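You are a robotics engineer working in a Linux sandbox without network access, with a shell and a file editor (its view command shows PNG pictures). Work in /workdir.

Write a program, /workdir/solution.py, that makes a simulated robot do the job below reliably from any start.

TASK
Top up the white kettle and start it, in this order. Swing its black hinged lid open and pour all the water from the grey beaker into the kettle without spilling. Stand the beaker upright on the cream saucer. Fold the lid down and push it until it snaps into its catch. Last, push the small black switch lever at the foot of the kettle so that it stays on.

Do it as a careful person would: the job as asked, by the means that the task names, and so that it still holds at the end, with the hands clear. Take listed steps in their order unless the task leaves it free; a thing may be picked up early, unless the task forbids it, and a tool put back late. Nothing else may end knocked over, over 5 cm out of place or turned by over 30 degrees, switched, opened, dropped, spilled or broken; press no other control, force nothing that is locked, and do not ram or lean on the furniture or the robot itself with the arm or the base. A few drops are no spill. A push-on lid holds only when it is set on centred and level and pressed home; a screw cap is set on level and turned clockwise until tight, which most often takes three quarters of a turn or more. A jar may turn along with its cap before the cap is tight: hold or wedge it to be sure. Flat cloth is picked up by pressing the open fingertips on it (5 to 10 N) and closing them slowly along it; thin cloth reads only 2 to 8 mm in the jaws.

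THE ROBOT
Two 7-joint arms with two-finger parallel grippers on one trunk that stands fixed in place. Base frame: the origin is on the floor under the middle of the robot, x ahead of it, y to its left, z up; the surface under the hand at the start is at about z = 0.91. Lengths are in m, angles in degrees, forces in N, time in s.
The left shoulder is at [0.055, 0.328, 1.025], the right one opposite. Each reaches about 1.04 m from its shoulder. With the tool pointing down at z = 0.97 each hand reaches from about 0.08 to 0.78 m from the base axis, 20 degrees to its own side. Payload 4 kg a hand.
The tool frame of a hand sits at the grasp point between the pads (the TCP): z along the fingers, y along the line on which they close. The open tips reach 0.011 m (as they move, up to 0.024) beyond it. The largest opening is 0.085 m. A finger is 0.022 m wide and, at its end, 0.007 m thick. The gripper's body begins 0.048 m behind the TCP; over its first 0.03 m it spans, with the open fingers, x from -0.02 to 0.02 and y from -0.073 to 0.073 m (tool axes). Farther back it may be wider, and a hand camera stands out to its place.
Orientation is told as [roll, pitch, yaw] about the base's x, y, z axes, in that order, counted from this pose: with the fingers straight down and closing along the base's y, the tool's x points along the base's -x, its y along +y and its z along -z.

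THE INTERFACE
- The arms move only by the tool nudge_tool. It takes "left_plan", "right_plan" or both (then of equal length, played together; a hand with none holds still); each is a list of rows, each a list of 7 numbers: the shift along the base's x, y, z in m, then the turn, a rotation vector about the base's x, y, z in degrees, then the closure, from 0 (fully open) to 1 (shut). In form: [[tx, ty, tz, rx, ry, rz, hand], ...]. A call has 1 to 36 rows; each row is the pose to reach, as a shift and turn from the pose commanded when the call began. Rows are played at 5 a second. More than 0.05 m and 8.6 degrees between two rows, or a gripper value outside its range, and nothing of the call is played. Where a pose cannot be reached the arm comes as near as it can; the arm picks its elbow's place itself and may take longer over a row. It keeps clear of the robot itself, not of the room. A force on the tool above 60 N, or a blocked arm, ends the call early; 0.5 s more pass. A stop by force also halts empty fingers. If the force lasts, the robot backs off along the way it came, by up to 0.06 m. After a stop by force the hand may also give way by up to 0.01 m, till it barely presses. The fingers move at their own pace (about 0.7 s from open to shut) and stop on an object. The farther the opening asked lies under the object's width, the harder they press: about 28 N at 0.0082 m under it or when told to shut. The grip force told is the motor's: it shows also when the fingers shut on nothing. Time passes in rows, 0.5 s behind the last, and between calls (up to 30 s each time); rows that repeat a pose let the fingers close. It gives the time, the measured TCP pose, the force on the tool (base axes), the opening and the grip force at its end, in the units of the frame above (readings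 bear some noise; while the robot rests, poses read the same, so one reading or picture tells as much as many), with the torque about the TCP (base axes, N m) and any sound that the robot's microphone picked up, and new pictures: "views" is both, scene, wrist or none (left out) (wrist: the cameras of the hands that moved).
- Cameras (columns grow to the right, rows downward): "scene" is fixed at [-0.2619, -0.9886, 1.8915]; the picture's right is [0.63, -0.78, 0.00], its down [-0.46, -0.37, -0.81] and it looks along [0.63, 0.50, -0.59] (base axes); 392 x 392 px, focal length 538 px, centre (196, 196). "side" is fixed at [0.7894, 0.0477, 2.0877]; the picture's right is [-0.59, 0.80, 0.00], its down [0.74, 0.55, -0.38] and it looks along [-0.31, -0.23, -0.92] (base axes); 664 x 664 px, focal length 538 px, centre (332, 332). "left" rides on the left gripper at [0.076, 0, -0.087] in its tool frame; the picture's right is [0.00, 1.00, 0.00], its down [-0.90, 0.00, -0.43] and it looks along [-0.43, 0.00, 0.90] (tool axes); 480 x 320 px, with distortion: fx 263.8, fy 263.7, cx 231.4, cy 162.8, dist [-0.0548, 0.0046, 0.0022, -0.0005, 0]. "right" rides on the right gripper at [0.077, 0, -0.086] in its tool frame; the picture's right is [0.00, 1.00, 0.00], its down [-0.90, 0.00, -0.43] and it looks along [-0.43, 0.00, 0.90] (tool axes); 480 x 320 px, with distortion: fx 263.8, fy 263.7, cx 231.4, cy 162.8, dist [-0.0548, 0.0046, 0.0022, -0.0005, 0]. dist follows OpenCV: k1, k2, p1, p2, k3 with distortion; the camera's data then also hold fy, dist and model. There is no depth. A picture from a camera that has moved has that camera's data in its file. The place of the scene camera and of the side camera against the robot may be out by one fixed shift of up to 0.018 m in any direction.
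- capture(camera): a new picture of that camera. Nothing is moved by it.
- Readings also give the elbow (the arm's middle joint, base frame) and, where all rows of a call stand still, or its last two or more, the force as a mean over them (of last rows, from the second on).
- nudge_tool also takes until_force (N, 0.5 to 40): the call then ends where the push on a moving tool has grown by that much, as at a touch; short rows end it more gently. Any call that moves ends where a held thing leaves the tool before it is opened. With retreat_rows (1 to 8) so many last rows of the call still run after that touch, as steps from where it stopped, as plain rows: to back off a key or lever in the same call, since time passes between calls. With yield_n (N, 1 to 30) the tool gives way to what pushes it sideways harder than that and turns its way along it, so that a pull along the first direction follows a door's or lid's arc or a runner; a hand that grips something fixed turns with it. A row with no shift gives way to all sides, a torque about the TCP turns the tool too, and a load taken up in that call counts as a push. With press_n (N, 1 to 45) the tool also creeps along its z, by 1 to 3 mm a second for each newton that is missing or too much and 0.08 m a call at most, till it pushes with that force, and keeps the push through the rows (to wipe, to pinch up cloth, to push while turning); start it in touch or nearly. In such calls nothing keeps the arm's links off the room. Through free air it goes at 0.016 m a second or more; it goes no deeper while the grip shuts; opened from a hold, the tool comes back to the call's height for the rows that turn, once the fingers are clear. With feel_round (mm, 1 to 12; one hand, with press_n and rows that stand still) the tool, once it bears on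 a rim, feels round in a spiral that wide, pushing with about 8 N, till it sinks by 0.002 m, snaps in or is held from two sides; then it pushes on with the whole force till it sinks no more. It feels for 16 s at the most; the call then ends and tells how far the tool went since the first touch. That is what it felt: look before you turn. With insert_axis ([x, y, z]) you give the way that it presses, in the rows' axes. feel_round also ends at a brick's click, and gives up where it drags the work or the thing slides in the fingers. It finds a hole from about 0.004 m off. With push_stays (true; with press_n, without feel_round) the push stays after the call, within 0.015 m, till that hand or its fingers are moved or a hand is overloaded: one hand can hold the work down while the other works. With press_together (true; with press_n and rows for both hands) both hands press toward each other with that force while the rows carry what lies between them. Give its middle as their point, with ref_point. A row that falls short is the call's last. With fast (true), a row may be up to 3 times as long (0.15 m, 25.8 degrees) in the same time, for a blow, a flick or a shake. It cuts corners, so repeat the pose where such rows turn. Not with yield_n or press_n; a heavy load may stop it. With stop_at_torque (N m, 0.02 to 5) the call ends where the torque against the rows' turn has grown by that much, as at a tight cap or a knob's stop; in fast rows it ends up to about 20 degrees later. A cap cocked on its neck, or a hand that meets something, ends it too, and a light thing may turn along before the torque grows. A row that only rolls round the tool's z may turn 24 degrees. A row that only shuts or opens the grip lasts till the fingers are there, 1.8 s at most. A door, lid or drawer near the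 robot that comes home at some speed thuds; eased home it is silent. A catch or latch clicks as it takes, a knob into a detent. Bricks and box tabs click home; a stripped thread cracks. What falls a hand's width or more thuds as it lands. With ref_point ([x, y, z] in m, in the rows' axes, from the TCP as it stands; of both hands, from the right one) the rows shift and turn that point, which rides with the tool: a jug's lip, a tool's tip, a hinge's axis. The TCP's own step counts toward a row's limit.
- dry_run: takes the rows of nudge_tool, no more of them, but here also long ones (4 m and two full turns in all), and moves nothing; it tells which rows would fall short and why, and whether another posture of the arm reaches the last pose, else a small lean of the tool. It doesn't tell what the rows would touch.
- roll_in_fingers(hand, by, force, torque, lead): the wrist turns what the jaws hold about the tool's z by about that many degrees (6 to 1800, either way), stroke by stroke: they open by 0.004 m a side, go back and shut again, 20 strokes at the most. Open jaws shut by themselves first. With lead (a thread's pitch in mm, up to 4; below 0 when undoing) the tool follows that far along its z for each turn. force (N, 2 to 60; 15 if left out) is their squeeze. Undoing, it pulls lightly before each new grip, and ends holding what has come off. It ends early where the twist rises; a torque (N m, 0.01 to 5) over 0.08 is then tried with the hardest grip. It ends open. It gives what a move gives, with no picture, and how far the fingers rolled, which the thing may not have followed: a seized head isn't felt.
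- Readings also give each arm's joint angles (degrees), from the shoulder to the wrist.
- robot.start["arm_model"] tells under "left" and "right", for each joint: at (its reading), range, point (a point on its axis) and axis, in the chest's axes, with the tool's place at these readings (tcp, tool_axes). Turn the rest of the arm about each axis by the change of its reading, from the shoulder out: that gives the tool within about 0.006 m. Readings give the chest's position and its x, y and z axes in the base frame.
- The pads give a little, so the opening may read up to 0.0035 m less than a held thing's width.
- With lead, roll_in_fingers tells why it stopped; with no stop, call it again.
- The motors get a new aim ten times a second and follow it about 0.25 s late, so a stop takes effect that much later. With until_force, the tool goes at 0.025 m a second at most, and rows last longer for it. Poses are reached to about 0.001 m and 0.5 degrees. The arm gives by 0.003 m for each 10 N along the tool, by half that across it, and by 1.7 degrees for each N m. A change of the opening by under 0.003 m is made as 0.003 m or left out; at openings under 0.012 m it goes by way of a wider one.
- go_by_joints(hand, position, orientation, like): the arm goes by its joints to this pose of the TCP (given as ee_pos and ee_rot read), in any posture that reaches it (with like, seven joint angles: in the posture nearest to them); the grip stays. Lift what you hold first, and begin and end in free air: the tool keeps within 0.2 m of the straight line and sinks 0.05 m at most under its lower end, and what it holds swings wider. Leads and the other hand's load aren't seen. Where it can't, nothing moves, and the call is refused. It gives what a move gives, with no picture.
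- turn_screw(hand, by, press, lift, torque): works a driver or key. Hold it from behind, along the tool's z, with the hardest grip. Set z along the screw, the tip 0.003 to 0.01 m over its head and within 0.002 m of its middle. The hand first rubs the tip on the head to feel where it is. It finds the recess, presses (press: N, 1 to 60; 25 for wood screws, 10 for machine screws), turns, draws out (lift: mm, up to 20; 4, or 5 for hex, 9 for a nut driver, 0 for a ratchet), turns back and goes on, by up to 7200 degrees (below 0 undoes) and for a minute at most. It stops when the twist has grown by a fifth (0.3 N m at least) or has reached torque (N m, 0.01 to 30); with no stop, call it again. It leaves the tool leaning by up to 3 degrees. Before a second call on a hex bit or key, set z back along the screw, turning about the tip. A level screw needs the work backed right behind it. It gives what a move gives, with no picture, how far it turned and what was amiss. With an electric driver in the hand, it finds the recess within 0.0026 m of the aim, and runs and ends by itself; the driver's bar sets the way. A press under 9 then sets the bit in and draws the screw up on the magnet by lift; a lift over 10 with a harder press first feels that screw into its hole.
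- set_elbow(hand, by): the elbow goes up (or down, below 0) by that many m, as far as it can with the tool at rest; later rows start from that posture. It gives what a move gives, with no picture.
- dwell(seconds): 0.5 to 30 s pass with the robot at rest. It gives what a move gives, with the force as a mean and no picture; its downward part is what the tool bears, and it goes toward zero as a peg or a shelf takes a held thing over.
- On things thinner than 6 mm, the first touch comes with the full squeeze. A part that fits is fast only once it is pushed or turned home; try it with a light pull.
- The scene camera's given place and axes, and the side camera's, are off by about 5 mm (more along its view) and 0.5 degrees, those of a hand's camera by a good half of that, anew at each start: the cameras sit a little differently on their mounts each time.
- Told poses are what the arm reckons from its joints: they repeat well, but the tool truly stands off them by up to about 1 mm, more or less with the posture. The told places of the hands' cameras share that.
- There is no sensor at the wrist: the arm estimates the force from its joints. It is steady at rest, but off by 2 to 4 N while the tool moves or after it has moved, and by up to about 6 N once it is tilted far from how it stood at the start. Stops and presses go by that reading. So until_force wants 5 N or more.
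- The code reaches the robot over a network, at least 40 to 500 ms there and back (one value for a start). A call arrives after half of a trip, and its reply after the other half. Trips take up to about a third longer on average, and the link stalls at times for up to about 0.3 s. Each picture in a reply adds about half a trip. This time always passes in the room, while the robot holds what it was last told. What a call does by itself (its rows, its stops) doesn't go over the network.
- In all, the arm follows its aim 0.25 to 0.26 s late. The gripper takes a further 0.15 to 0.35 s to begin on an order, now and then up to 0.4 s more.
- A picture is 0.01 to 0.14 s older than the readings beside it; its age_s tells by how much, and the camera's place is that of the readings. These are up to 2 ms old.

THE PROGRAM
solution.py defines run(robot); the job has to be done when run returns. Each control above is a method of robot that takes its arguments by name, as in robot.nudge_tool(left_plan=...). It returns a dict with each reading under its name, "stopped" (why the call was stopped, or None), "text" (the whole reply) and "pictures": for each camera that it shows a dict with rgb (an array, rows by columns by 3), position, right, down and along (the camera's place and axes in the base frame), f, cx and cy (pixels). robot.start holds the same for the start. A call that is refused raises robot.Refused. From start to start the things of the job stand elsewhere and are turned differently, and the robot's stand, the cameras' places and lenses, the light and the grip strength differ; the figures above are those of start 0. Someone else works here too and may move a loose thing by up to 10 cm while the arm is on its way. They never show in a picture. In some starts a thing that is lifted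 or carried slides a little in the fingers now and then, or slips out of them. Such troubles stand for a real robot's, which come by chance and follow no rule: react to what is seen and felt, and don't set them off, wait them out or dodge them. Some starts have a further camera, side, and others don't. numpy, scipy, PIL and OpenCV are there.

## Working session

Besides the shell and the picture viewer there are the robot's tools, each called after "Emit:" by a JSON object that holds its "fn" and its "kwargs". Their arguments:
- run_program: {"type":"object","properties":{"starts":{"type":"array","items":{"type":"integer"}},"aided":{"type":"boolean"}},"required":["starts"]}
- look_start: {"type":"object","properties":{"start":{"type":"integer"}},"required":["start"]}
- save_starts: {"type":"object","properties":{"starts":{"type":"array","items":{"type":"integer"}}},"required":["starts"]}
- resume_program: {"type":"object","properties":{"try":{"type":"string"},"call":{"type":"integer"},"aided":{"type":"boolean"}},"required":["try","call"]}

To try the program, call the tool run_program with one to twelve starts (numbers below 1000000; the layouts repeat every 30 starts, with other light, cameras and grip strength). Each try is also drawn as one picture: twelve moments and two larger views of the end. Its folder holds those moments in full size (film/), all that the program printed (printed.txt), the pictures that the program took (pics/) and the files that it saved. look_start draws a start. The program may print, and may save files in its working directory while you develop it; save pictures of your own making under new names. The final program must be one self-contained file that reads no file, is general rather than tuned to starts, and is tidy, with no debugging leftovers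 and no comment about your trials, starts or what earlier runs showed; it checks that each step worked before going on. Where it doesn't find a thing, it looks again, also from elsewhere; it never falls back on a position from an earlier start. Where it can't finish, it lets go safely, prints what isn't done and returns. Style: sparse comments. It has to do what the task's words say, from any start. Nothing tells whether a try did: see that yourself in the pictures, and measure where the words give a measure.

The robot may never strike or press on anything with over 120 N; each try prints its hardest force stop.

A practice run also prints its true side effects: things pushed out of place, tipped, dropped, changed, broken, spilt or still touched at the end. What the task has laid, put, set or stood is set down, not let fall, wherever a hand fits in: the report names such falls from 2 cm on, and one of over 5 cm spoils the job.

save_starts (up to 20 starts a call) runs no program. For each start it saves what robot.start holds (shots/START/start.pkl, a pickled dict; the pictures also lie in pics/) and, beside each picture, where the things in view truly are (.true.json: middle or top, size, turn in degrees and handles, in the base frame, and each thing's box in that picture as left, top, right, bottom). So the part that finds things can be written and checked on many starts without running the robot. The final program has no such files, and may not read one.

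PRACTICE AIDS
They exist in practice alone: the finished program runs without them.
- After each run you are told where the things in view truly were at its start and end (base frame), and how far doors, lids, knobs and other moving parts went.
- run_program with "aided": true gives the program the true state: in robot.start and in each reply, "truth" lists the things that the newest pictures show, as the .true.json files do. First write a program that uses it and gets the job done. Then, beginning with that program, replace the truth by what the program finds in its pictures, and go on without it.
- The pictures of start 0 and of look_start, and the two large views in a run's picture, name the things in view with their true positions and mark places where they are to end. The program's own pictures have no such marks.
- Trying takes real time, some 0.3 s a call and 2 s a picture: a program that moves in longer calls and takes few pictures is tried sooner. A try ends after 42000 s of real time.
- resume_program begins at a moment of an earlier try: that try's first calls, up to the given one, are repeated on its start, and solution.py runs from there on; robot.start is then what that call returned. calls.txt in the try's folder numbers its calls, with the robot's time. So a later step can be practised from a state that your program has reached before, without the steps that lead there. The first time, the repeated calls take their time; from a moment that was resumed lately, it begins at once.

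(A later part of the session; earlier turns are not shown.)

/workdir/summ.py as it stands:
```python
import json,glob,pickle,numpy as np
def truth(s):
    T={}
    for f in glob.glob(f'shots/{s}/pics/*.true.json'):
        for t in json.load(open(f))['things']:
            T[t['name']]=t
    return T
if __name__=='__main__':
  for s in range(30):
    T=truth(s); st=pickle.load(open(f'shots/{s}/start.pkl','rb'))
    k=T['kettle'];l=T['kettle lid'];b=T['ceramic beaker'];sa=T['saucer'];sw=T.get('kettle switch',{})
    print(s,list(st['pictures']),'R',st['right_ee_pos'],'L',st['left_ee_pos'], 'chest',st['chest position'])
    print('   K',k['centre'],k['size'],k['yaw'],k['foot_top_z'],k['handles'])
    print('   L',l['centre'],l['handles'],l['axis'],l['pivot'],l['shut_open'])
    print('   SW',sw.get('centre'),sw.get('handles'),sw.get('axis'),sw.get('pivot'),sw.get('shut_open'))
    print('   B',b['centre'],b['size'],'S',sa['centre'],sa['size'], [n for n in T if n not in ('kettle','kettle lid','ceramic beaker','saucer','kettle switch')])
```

View /workdir/v/m_scene0.png

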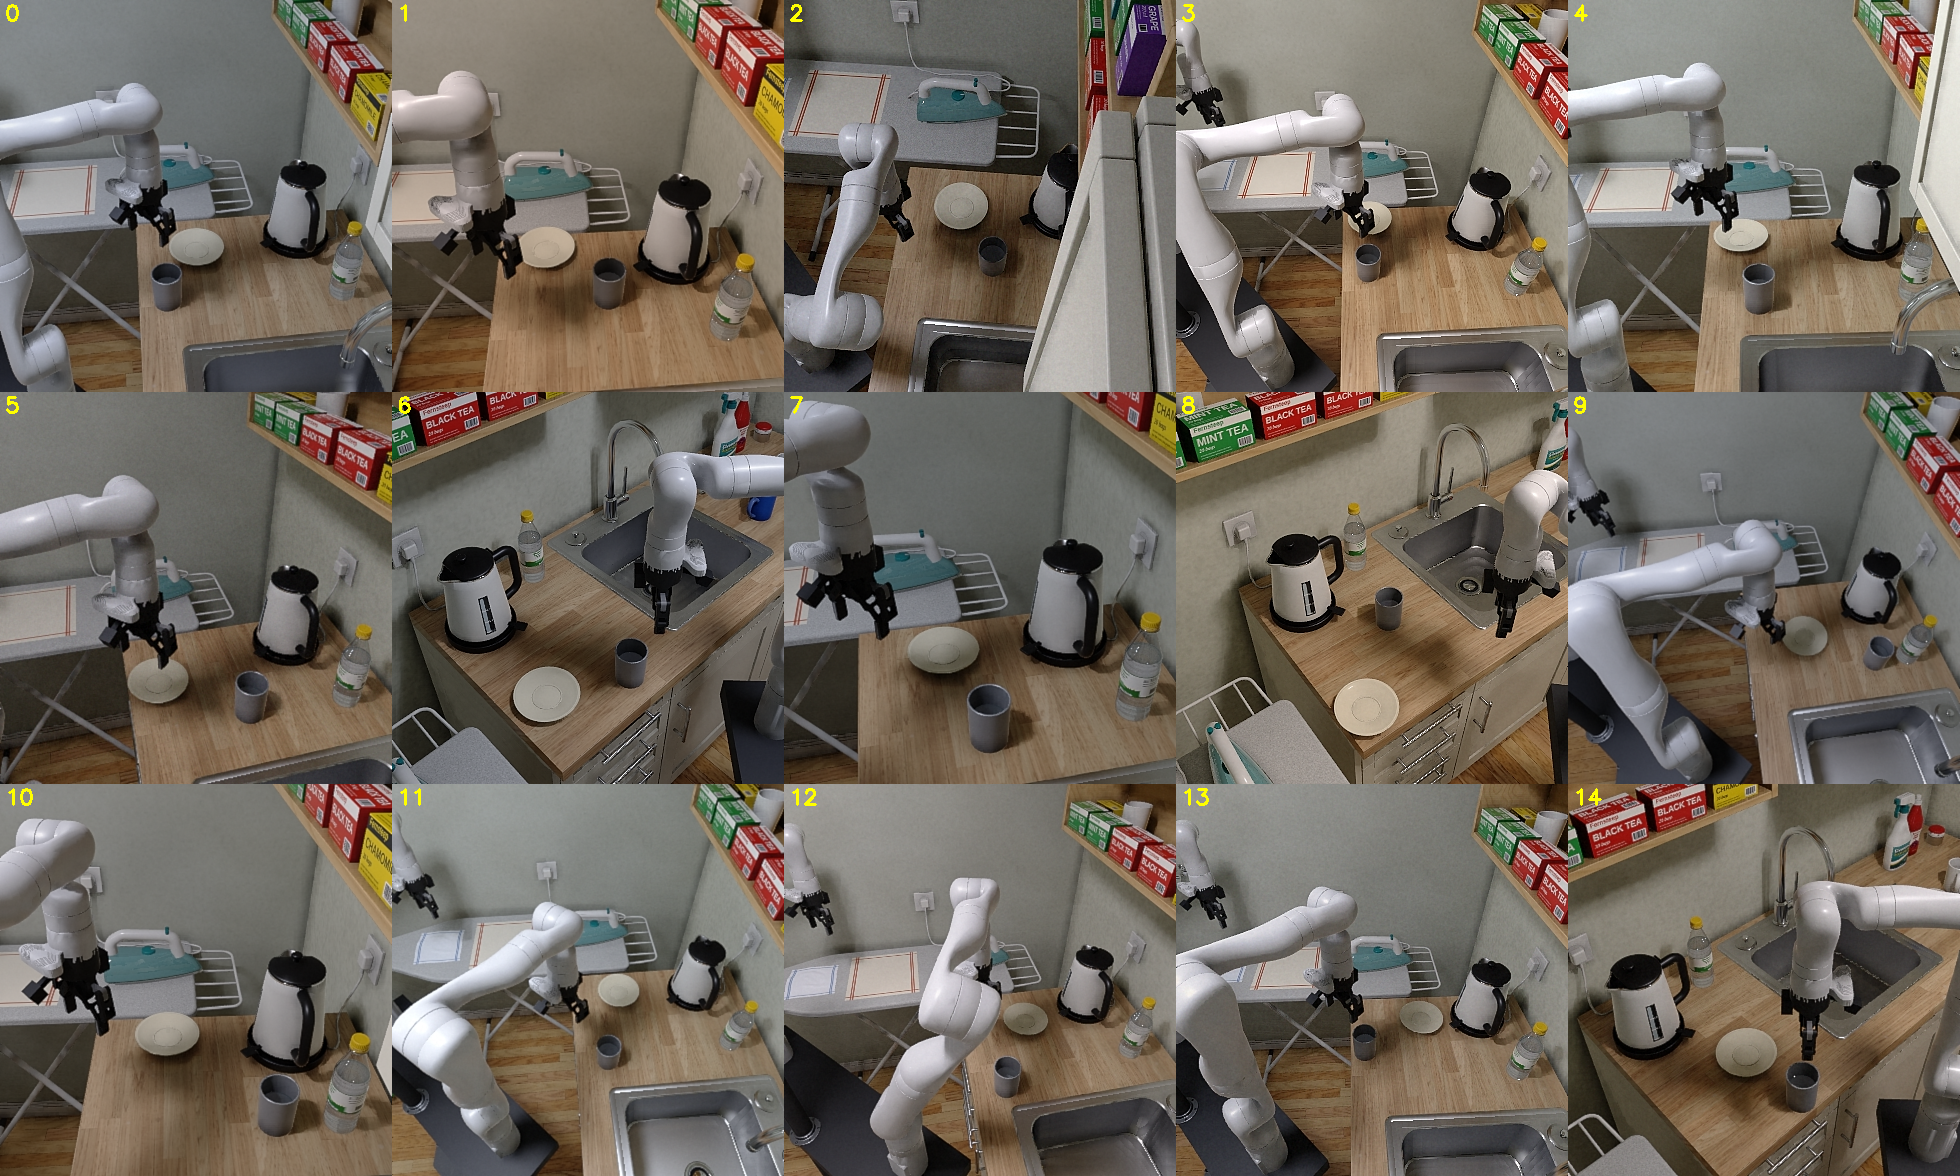

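View /workdir/v/m_scene1.png

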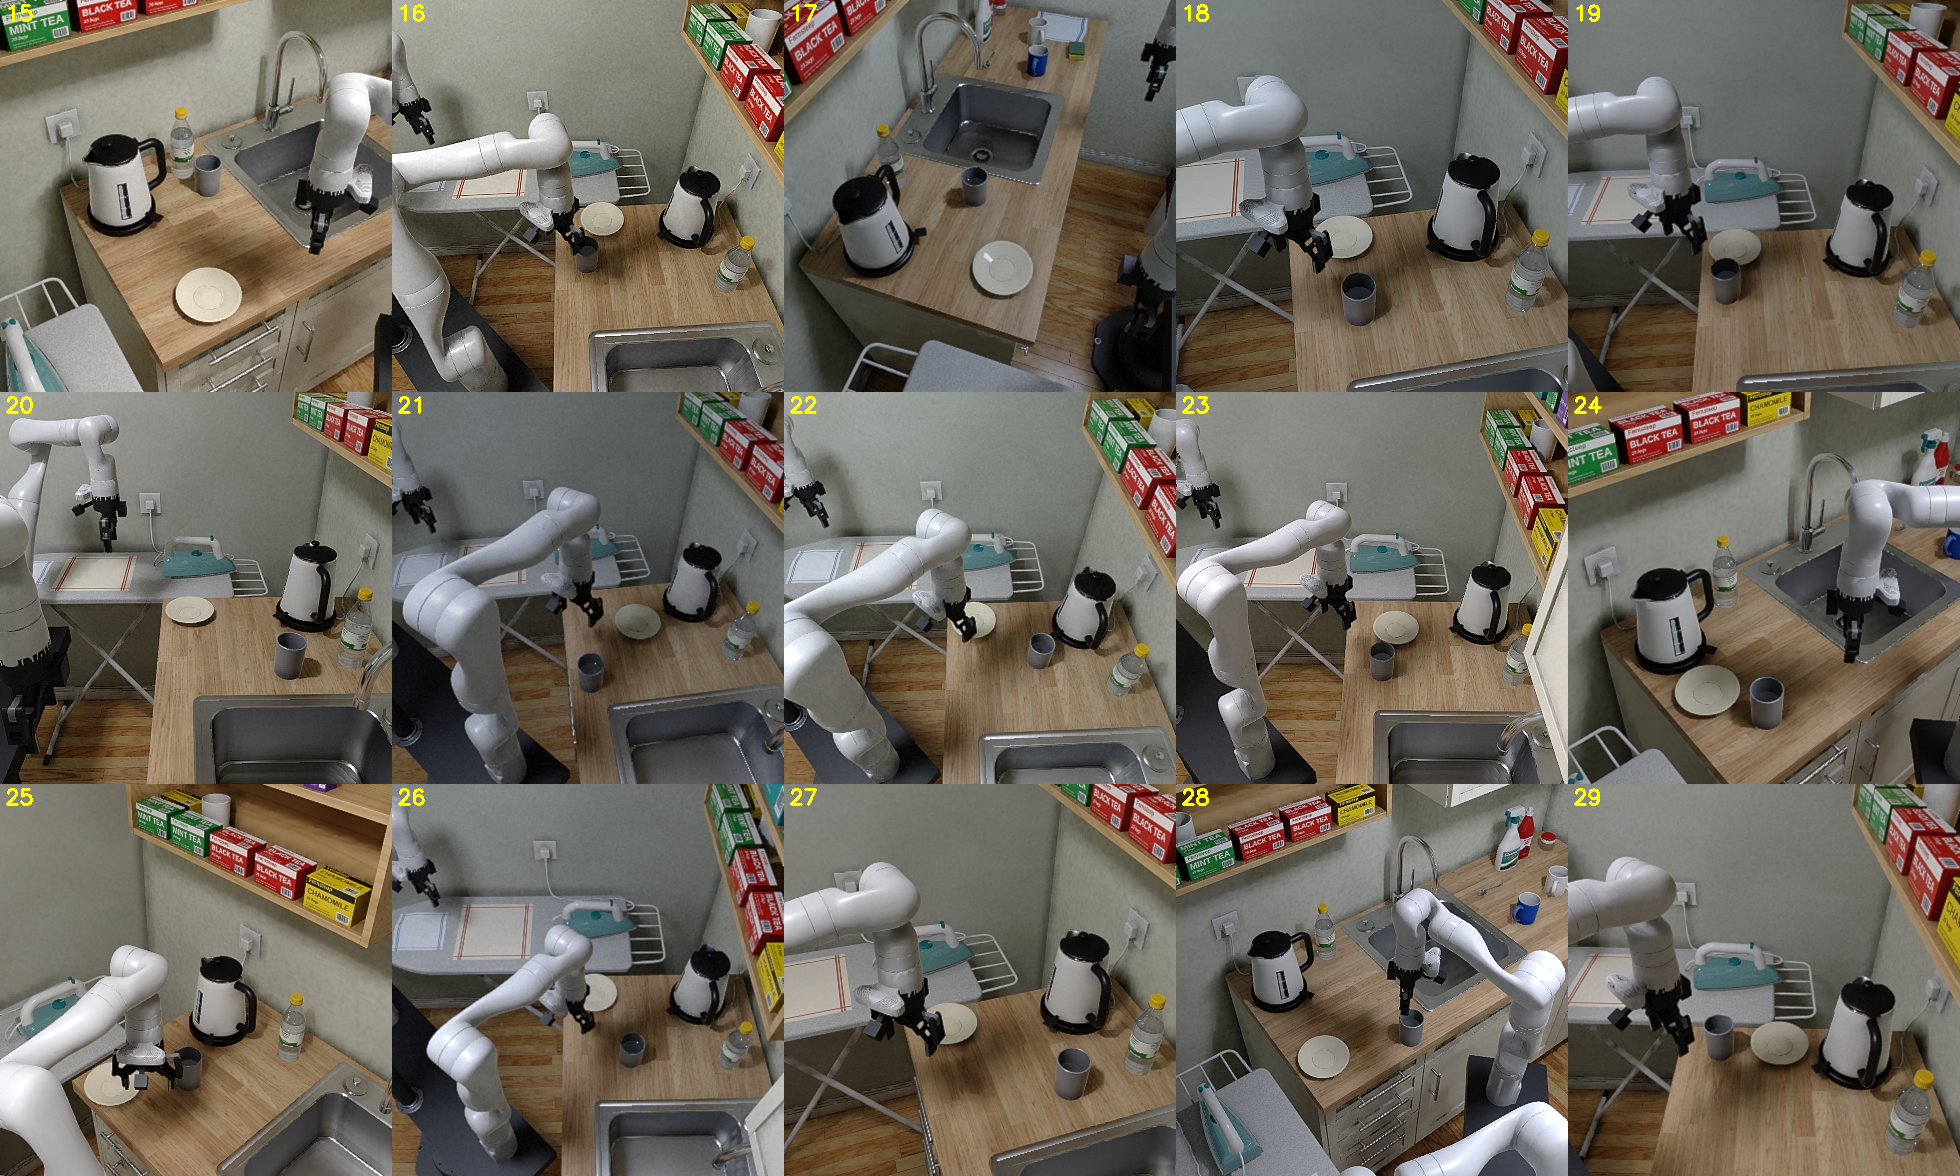

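```bash
cd /workdir; cat > mont2.py <<'E'
import pickle,numpy as np,cv2
ims=[]
for s in [1,2,3,6,8,9,12,15,17,20,24,29]:
    st=pickle.load(open(f'shots/{s}/start.pkl','rb'))
    im=st['pictures']['side']['rgb'][:,:,::-1].copy()
    im=cv2.resize(im,(490,490),interpolation=cv2.INTER_AREA)
    cv2.putText(im,str(s),(5,20),0,0.7,(0,255,255),2)
    ims.append(im)
cols=4
cv2.imwrite(f'v/m_side.png',np.vstack([np.hstack(ims[i:i+cols]) for i in range(0,len(ims),cols)]))
for s in range(30):
    st=pickle.load(open(f'shots/{s}/start.pkl','rb'))
    P=st['pictures']
    print(s,[(c,P[c]['rgb'].shape[:2],round(P[c]['f']),P[c]['position'].round(2).tolist()) for c in ('scene','side')], P['right']['f'],P['right']['rgb'].shape,P['right']['position'],P['right']['along'])
E
python3 mont2.py
```

```text
0 [('scene', (392, 392), 538, [-0.26, -0.99, 1.89]), ('side', (664, 664), 538, [0.79, 0.05, 2.09])] 263.8 (320, 480, 3) [ 0.2969 -0.3359  1.2162] [ 4.300e-01  9.000e-04 -9.028e-01]
1 [('scene', (392, 392), 429, [0.05, -0.82, 1.7]), ('side', (664, 664), 552, [0.76, 0.05, 2.09])] 263.8 (320, 480, 3) [ 0.2978 -0.3357  1.2173] [ 4.320e-01  7.000e-04 -9.019e-01]
2 [('scene', (392, 392), 538, [0.15, -0.9, 2.22]), ('side', (664, 664), 912, [0.45, -0.37, 2.13])] 263.8 (320, 480, 3) [ 0.2977 -0.3357  1.2163] [ 0.431   0.0015 -0.9023]
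3 [('scene', (392, 392), 333, [0.01, -0.75, 1.79]), ('side', (664, 664), 710, [0.66, 0.14, 2.09])] 263.8 (320, 480, 3) [ 0.2975 -0.3355  1.2164] [ 4.306e-01 -7.000e-04 -9.025e-01]
4 [('scene', (392, 392), 538, [-0.27, -1.09, 1.81]), ('side', (664, 664), 526, [0.7, -0.1, 2.14])] 263.8 (320, 480, 3) [ 0.2979 -0.3359  1.217 ] [ 0.4294 -0.0024 -0.9031]
5 [('scene', (392, 392), 421, [-0.11, -0.74, 1.69]), ('side', (664, 664), 843, [0.6, -0.16, 2.15])] 263.8 (320, 480, 3) [ 0.2977 -0.3356  1.2166] [ 4.305e-01 -6.000e-04 -9.026e-01]
6 [('scene', (392, 392), 538, [0.48, 0.44, 1.92]), ('side', (664, 664), 874, [0.69, -0.34, 2.12])] 263.8 (320, 480, 3) [ 0.2975 -0.3356  1.2168] [ 0.4309  0.0017 -0.9025]
7 [('scene', (392, 392), 523, [-0.08, -0.88, 1.65]), ('side', (664, 664), 912, [0.34, -0.27, 2.16])] 263.8 (320, 480, 3) [ 0.2978 -0.3354  1.2168] [ 0.4328  0.0012 -0.9015]
8 [('scene', (392, 392), 505, [0.53, 0.43, 1.95]), ('side', (664, 664), 758, [0.36, -0.13, 2.14])] 263.8 (320, 480, 3) [ 0.2979 -0.3357  1.2167] [ 0.4331  0.002  -0.9013]
9 [('scene', (392, 392), 333, [-0.0, -0.63, 1.89]), ('side', (664, 664), 555, [0.78, 0.09, 2.08])] 263.8 (320, 480, 3) [ 0.2983 -0.3358  1.2152] [ 0.4295 -0.002  -0.903 ]
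10 [('scene', (392, 392), 476, [0.01, -0.92, 1.67]), ('side', (664, 664), 558, [0.77, -0.2, 2.13])] 263.8 (320, 480, 3) [ 0.2974 -0.3355  1.2164] [ 0.4307  0.0011 -0.9025]
11 [('scene', (392, 392), 333, [0.01, -0.72, 1.89]), ('side', (664, 664), 819, [0.67, -0.08, 2.17])] 263.8 (320, 480, 3) [ 0.2975 -0.3358  1.2164] [ 0.4297 -0.0024 -0.903 ]
12 [('scene', (392, 392), 344, [-0.18, -0.73, 1.77]), ('side', (664, 664), 524, [0.78, -0.02, 2.12])] 263.8 (320, 480, 3) [ 0.2975 -0.3353  1.2161] [ 0.4285  0.     -0.9035]
13 [('scene', (392, 392), 318, [0.01, -0.79, 1.76]), ('side', (664, 664), 786, [0.54, -0.34, 2.16])] 263.8 (320, 480, 3) [ 0.2973 -0.3356  1.2166] [ 4.306e-01 -7.000e-04 -9.026e-01]
14 [('scene', (392, 392), 538, [0.42, 0.38, 1.96]), ('side', (664, 664), 748, [0.59, -0.24, 2.16])] 263.8 (320, 480, 3) [ 0.2972 -0.3354  1.2166] [ 4.316e-01  6.000e-04 -9.021e-01]
15 [('scene', (392, 392), 534, [0.41, 0.43, 1.94]), ('side', (664, 664), 522, [0.73, -0.1, 2.15])] 263.8 (320, 480, 3) [ 0.2972 -0.3362  1.2167] [ 4.309e-01  7.000e-04 -9.024e-01]
16 [('scene', (392, 392), 330, [0.05, -0.71, 1.81]), ('side', (664, 664), 534, [0.46, -0.22, 2.14])] 263.8 (320, 480, 3) [ 0.2977 -0.3358  1.2165] [ 0.4312 -0.0015 -0.9023]
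17 [('scene', (392, 392), 370, [0.56, 0.67, 1.77]), ('side', (664, 664), 730, [0.82, 0.05, 2.07])] 263.8 (320, 480, 3) [ 0.2973 -0.3357  1.2167] [ 4.297e-01 -8.000e-04 -9.030e-01]
18 [('scene', (392, 392), 456, [-0.0, -0.77, 1.76]), ('side', (664, 664), 549, [0.77, 0.06, 2.09])] 263.8 (320, 480, 3) [ 0.2975 -0.3359  1.2166] [ 4.287e-01  5.000e-04 -9.035e-01]
19 [('scene', (392, 392), 376, [0.03, -0.86, 1.69]), ('side', (664, 664), 503, [0.76, -0.1, 2.14])] 263.8 (320, 480, 3) [ 0.2976 -0.3356  1.217 ] [ 4.324e-01 -5.000e-04 -9.017e-01]
20 [('scene', (392, 392), 408, [0.61, -0.78, 1.61]), ('side', (664, 664), 694, [0.41, 0.06, 2.05])] 263.8 (320, 480, 3) [ 0.2975 -0.3358  1.2166] [ 4.323e-01 -6.000e-04 -9.017e-01]
21 [('scene', (392, 392), 344, [-0.09, -0.72, 1.8]), ('side', (664, 664), 699, [0.41, -0.41, 2.15])] 263.8 (320, 480, 3) [ 0.2971 -0.3355  1.2163] [ 0.429  -0.0025 -0.9033]
22 [('scene', (392, 392), 330, [0.06, -0.71, 1.84]), ('side', (664, 664), 885, [0.67, -0.1, 2.13])] 263.8 (320, 480, 3) [ 0.2974 -0.3355  1.2167] [ 4.296e-01  9.000e-04 -9.030e-01]
23 [('scene', (392, 392), 450, [-0.16, -1.01, 2.0]), ('side', (664, 664), 745, [0.86, -0.24, 2.13])] 263.8 (320, 480, 3) [ 0.2973 -0.3357  1.2165] [ 4.287e-01  6.000e-04 -9.035e-01]
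24 [('scene', (392, 392), 538, [0.47, 0.46, 1.9]), ('side', (664, 664), 871, [0.51, -0.4, 2.11])] 263.8 (320, 480, 3) [ 0.2979 -0.3359  1.2167] [ 4.314e-01  5.000e-04 -9.021e-01]
25 [('scene', (392, 392), 538, [-0.41, -0.47, 2.03]), ('side', (664, 664), 758, [0.46, -0.04, 2.13])] 263.8 (320, 480, 3) [ 0.2976 -0.3358  1.2164] [ 0.4296  0.0014 -0.903 ]
26 [('scene', (392, 392), 461, [-0.05, -0.81, 2.21]), ('side', (664, 664), 522, [0.82, -0.07, 2.1])] 263.8 (320, 480, 3) [ 0.2975 -0.3356  1.2165] [ 4.325e-01  8.000e-04 -9.016e-01]
27 [('scene', (392, 392), 471, [-0.09, -0.74, 1.77]), ('side', (664, 664), 905, [0.49, 0.17, 2.11])] 263.8 (320, 480, 3) [ 0.2976 -0.3365  1.2168] [ 4.328e-01 -2.000e-04 -9.015e-01]
28 [('scene', (392, 392), 538, [0.31, 0.61, 2.22]), ('side', (664, 664), 610, [0.8, -0.13, 2.12])] 263.8 (320, 480, 3) [ 0.2978 -0.3357  1.2165] [ 0.4321 -0.0012 -0.9019]
29 [('scene', (392, 392), 402, [0.1, -0.85, 1.7]), ('side', (664, 664), 770, [0.4, -0.08, 2.13])] 263.8 (320, 480, 3) [ 0.2976 -0.3359  1.2164] [ 0.4309 -0.0041 -0.9024]
```

View /workdir/v/m_side.png

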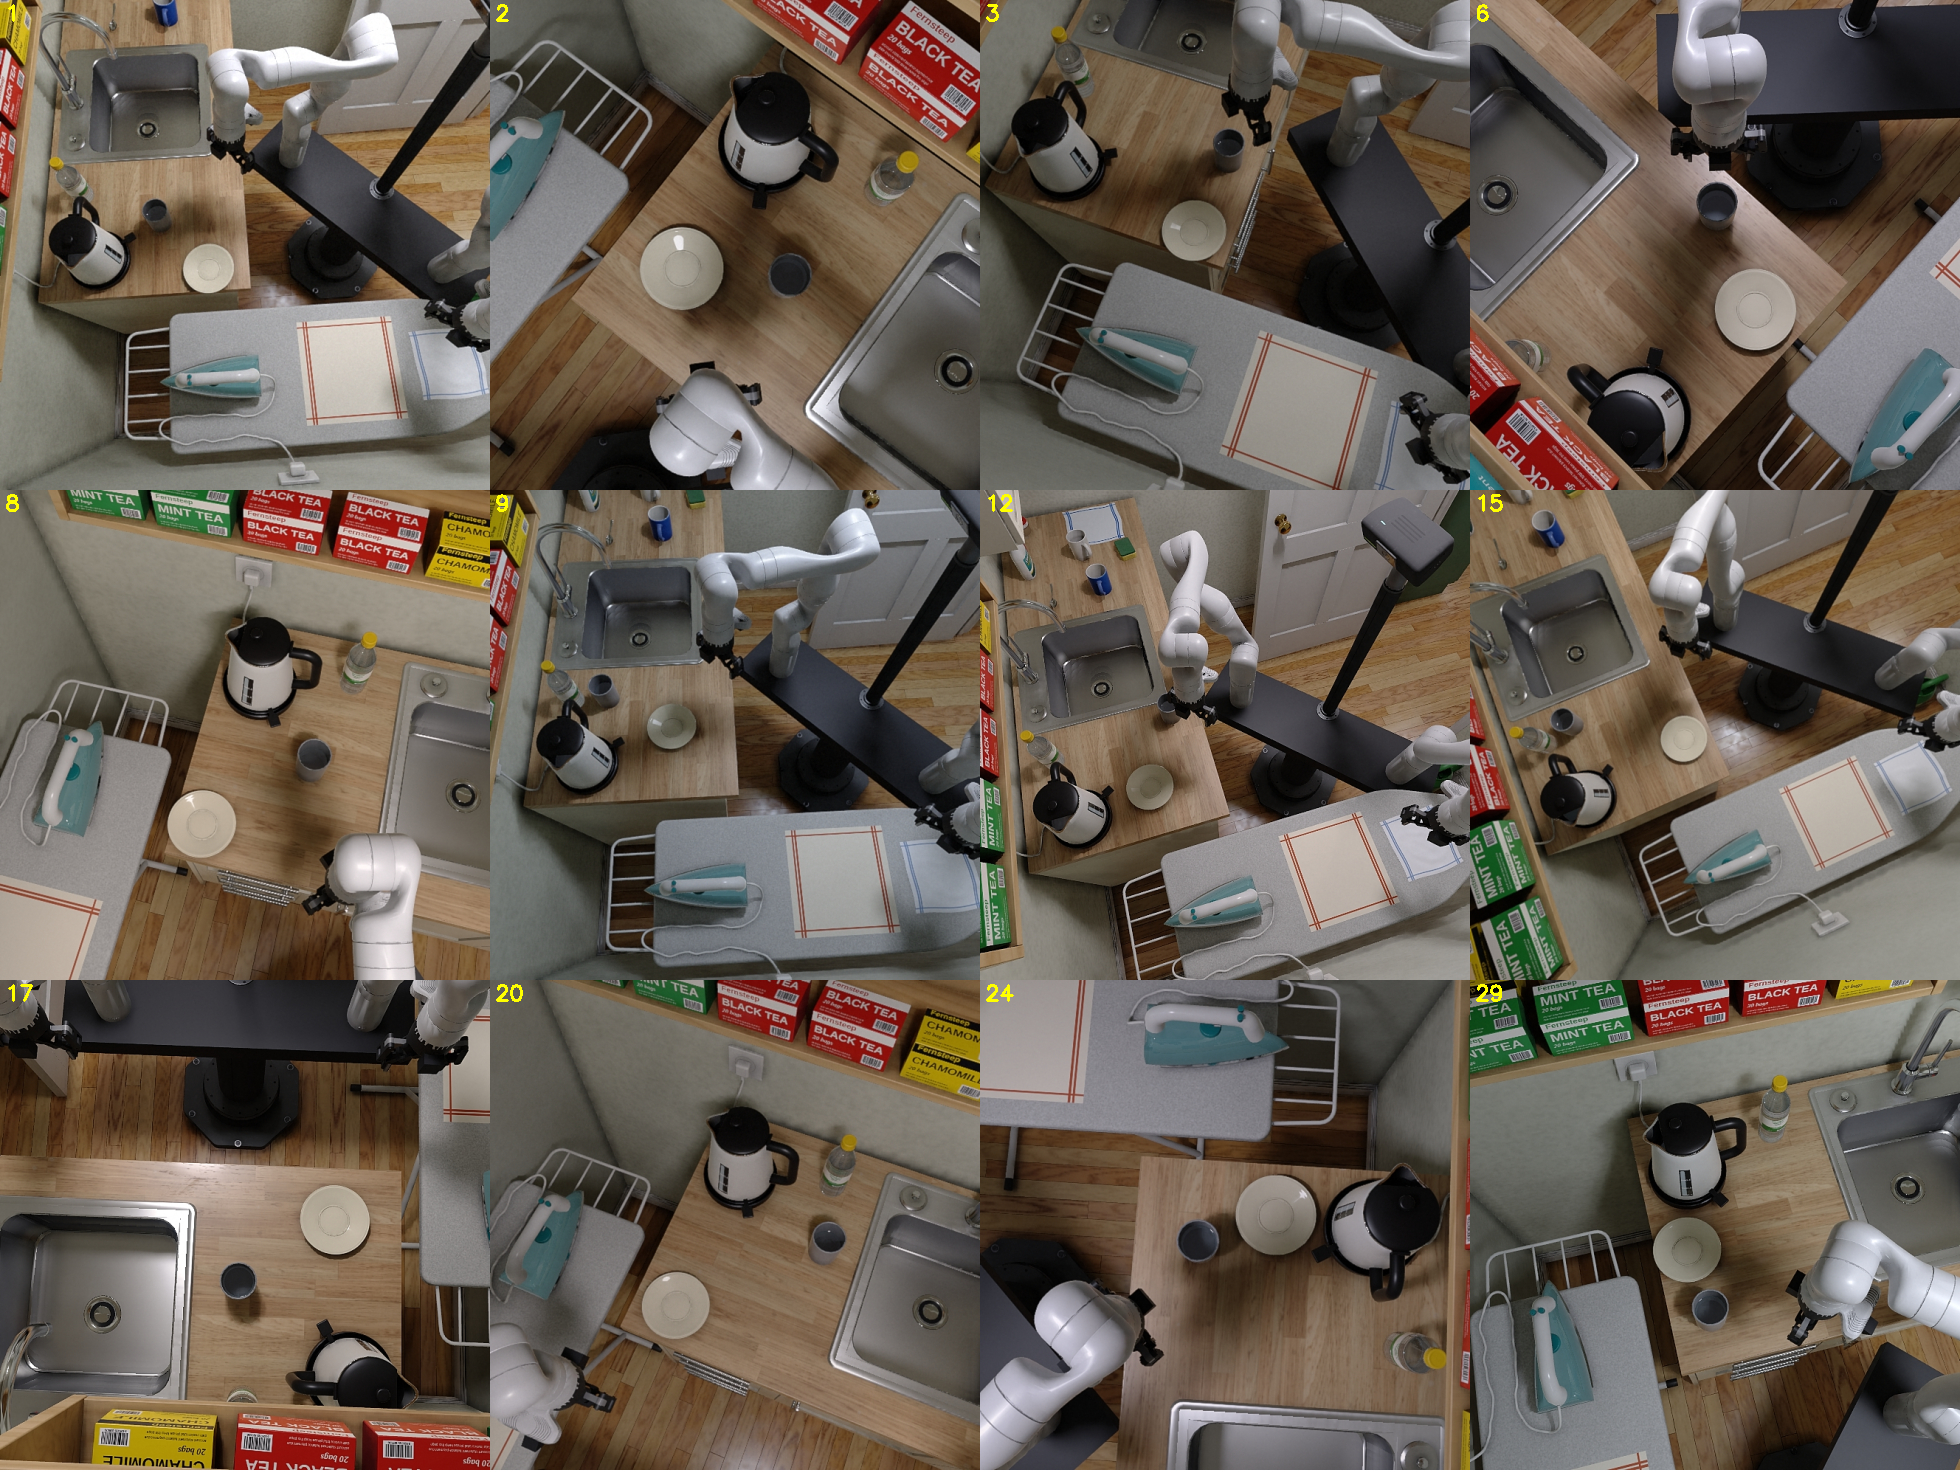

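```bash
cd /workdir; cat > zoom.py <<'E'
import pickle,numpy as np,cv2
from summ import truth
def proj(p,X):
    d=np.asarray(X)-p['position']; z=d@p['along']
    return np.array([p['cx']+p['f']*(d@p['right'])/z,p['cy']+p['f']*(d@p['down'])/z]),z
ims=[]
for s,c in [(2,'side'),(24,'side'),(29,'side'),(7,'side'),(27,'side'),(22,'side'),(6,'scene'),(24,'scene'),(7,'scene'),(10,'scene'),(29,'scene'),(14,'scene')]:
    st=pickle.load(open(f'shots/{s}/start.pkl','rb'));p=st['pictures'][c]
    T=truth(s)
    uv,z=proj(p,T['kettle']['centre']); h=0.17*p['f']/z
    M=np.array([[240/h,0,240-uv[0]*240/h],[0,240/h,240-uv[1]*240/h]])
    im=cv2.warpAffine(p['rgb'][:,:,::-1],M,(480,480),flags=cv2.INTER_CUBIC)
    im=(255*(im/255.)**0.6).astype(np.uint8)
    ims.append(im)
cols=4
cv2.imwrite(f'v/z.png',np.vstack([np.hstack(ims[i:i+cols]) for i in range(0,len(ims),cols)]))
E
python3 zoom.py
```

```text
(no output)
```

View /workdir/v/z.png

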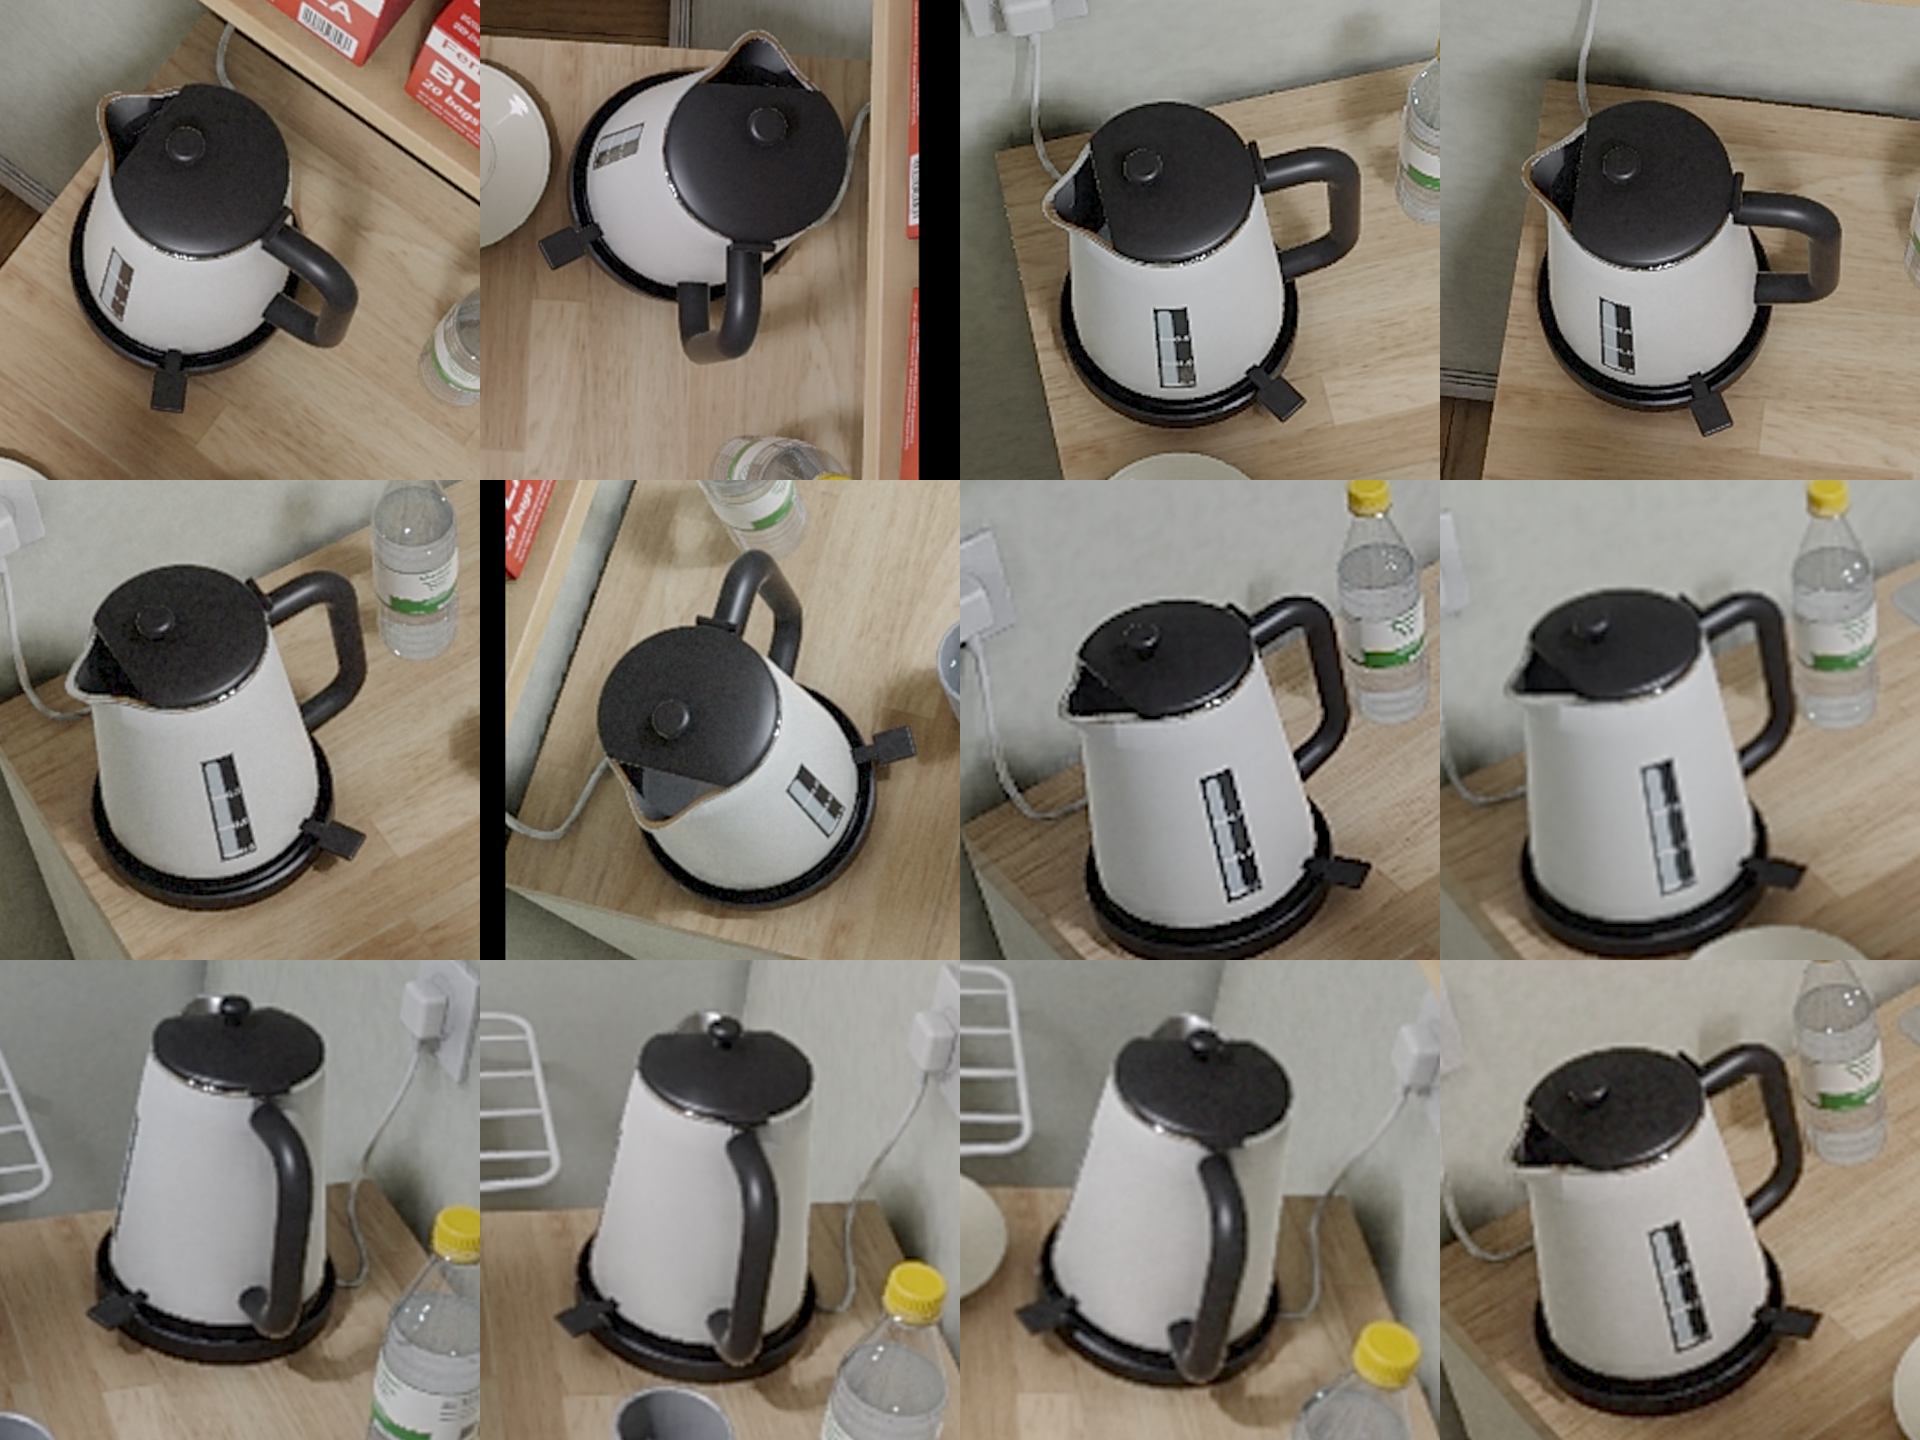

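```bash
cd /workdir; cat > dev.py <<'E'
import pickle,numpy as np,cv2,json,glob
from summ import truth
def load(s): return pickle.load(open(f'/workdir/shots/{s}/start.pkl','rb'))
def kframe(T):
    l=T['kettle lid']; a=np.array(l['axis'],float); a/=np.linalg.norm(a)
    u=np.cross([0,0,1],a)
    o=np.array(l['centre']); o[2]=0
    return o,np.stack([a,u,[0,0,1]],1)   # x: to the wall, y: to the spout
def proj(p,X):
    d=np.asarray(X,float)-p['position']; z=d@p['along']
    x=(d@p['right'])/z;y=(d@p['down'])/z
    if 'dist' in p:
        k1,k2,p1,p2,k3=p['dist'];r=x*x+y*y;g=1+k1*r+k2*r*r+k3*r**3
        x,y=x*g+2*p1*x*y+p2*(r+2*x*x),y*g+p1*(r+2*y*y)+2*p2*x*y
    return np.stack([p['cx']+p['f']*x,p['cy']+p.get('fy',p['f'])*y],-1)
def loadpic(path):
    p=json.load(open(path[:-4]+'.json'))
    p={k:(np.array(v) if isinstance(v,list) else v) for k,v in p.items()}
    p['rgb']=cv2.imread(path)[:,:,::-1].copy(); return p
def tile(ims,cols):
    ims=list(ims)
    while len(ims)%cols: ims.append(ims[0]*0)
    return np.vstack([np.hstack(ims[i:i+cols]) for i in range(0,len(ims),cols)])
E
cat > room.py <<'E'
from dev import *
ims=[]
def grid(im,x0,y0,sc,fx,fy):
    for k in range(-20,30):
        v=k/10
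        c=int(fx(v)); r=int(fy(v))
        if 0<=c<im.shape[1]: cv2.line(im,(c,0),(c,im.shape[0]),(0,255,255),1); cv2.putText(im,f'{v:.1f}',(c+2,12),0,0.4,(0,255,255),1)
        if 0<=r<im.shape[0]: cv2.line(im,(0,r),(im.shape[1],r),(0,255,255),1); cv2.putText(im,f'{v:.1f}',(2,r-2),0,0.4,(0,255,255),1)
for s,c in [(8,'side'),(20,'side')]:
    p=load(s)['pictures'][c];o,R=kframe(truth(s))
    W,U=np.meshgrid(0.25-np.arange(600)/600*0.9,0.25-np.arange(700)/600*0.9,indexing='ij')
    X=o+np.stack([W,U,W*0+0.91],-1)@R.T
    uv=proj(p,X).astype(np.float32)
    im=cv2.remap(p['rgb'][:,:,::-1],uv[...,0],uv[...,1],cv2.INTER_CUBIC)
    grid(im,0,0,0,lambda v:(0.25-v)*600/0.9,lambda v:(0.25-v)*600/0.9)
    ims.append(im)
cv2.imwrite('v/a.png',tile(ims,2))
ims=[]
for s,c in [(25,'scene'),(28,'scene'),(20,'scene')]:
    p=load(s)['pictures'][c]
    ims.append(cv2.resize(p['rgb'][:196,:,::-1],None,fx=2.5,fy=2.5,interpolation=cv2.INTER_CUBIC))
cv2.imwrite('v/b.png',tile(ims,1))
for s in range(30):
    T=truth(s);o,R=kframe(T)
    f=lambda x:((np.array(x)-o)@R)[:2].round(3)
    print(s,'B',f(T['ceramic beaker']['centre']),'S',f(T['saucer']['centre']),'Rsh',f([0.055,-0.328,0]),'Lsh',f([0.055,0.328,0]))
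E
python3 room.py
```

```text
0 B [-0.374 -0.193] S [-0.283 -0.021] Rsh [-0.64  -0.408] Lsh [-1.104  0.056]
1 B [-0.18  -0.111] S [-0.324  0.051] Rsh [-0.64  -0.408] Lsh [-1.104  0.056]
2 B [-0.179 -0.175] S [-0.278 -0.013] Rsh [-0.64  -0.408] Lsh [-1.104  0.056]
3 B [-0.363 -0.146] S [-0.35   0.059] Rsh [-0.639 -0.358] Lsh [-1.103  0.106]
4 B [-0.309 -0.234] S [-0.353  0.021] Rsh [-0.64  -0.408] Lsh [-1.104  0.056]
5 B [-0.179 -0.2  ] S [-0.368 -0.066] Rsh [-0.64  -0.408] Lsh [-1.104  0.056]
6 B [-0.372 -0.156] S [-0.285  0.022] Rsh [-0.64  -0.408] Lsh [-1.104  0.056]
7 B [-0.215 -0.228] S [-0.265  0.005] Rsh [-0.639 -0.358] Lsh [-1.103  0.106]
8 B [-0.177 -0.156] S [-0.364  0.05 ] Rsh [-0.689 -0.457] Lsh [-1.153  0.006]
9 B [-0.049 -0.217] S [-0.251 -0.105] Rsh [-0.64  -0.408] Lsh [-1.104  0.056]
10 B [-0.065 -0.209] S [-0.273  0.04 ] Rsh [-0.639 -0.358] Lsh [-1.103  0.106]
11 B [-0.342 -0.24 ] S [-0.271  0.022] Rsh [-0.689 -0.408] Lsh [-1.153  0.056]
12 B [-0.347 -0.272] S [-0.223 -0.036] Rsh [-0.639 -0.358] Lsh [-1.103  0.106]
13 B [-0.399 -0.12 ] S [-0.198  0.004] Rsh [-0.69  -0.358] Lsh [-1.154  0.106]
14 B [-0.406 -0.136] S [-0.226 -0.127] Rsh [-0.639 -0.358] Lsh [-1.103  0.106]
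15 B [-0.037 -0.24 ] S [-0.353 -0.05 ] Rsh [-0.689 -0.457] Lsh [-1.153  0.006]
16 B [-0.346 -0.121] S [-0.282  0.046] Rsh [-0.64  -0.408] Lsh [-1.104  0.056]
17 B [-0.184 -0.233] S [-0.325 -0.033] Rsh [-0.905 -0.593] Lsh [-0.905  0.063]
18 B [-0.3   -0.181] S [-0.306  0.04 ] Rsh [-0.64  -0.408] Lsh [-1.104  0.056]
19 B [-0.373 -0.114] S [-0.35   0.039] Rsh [-0.69  -0.358] Lsh [-1.154  0.106]
20 B [-0.11  -0.247] S [-0.356  0.017] Rsh [-0.905 -0.593] Lsh [-0.905  0.063]
21 B [-0.385 -0.257] S [-0.202 -0.066] Rsh [-0.64  -0.408] Lsh [-1.104  0.056]
22 B [-0.156 -0.117] S [-0.354  0.032] Rsh [-0.639 -0.358] Lsh [-1.103  0.106]
23 B [-0.329 -0.2  ] S [-0.282 -0.029] Rsh [-0.689 -0.408] Lsh [-1.153  0.056]
24 B [-0.32  -0.048] S [-0.182  0.016] Rsh [-0.64  -0.408] Lsh [-1.104  0.056]
25 B [-0.214 -0.096] S [-0.375  0.02 ] Rsh [-0.64  -0.408] Lsh [-1.104  0.056]
26 B [-0.237 -0.197] S [-0.34   0.036] Rsh [-0.64  -0.408] Lsh [-1.104  0.056]
27 B [-0.122 -0.226] S [-0.337  0.041] Rsh [-0.689 -0.408] Lsh [-1.153  0.056]
28 B [-0.394 -0.226] S [-0.31   0.028] Rsh [-0.64  -0.408] Lsh [-1.104  0.056]
29 B [-0.338  0.028] S [-0.187  0.045] Rsh [-0.639 -0.358] Lsh [-1.103  0.106]
```

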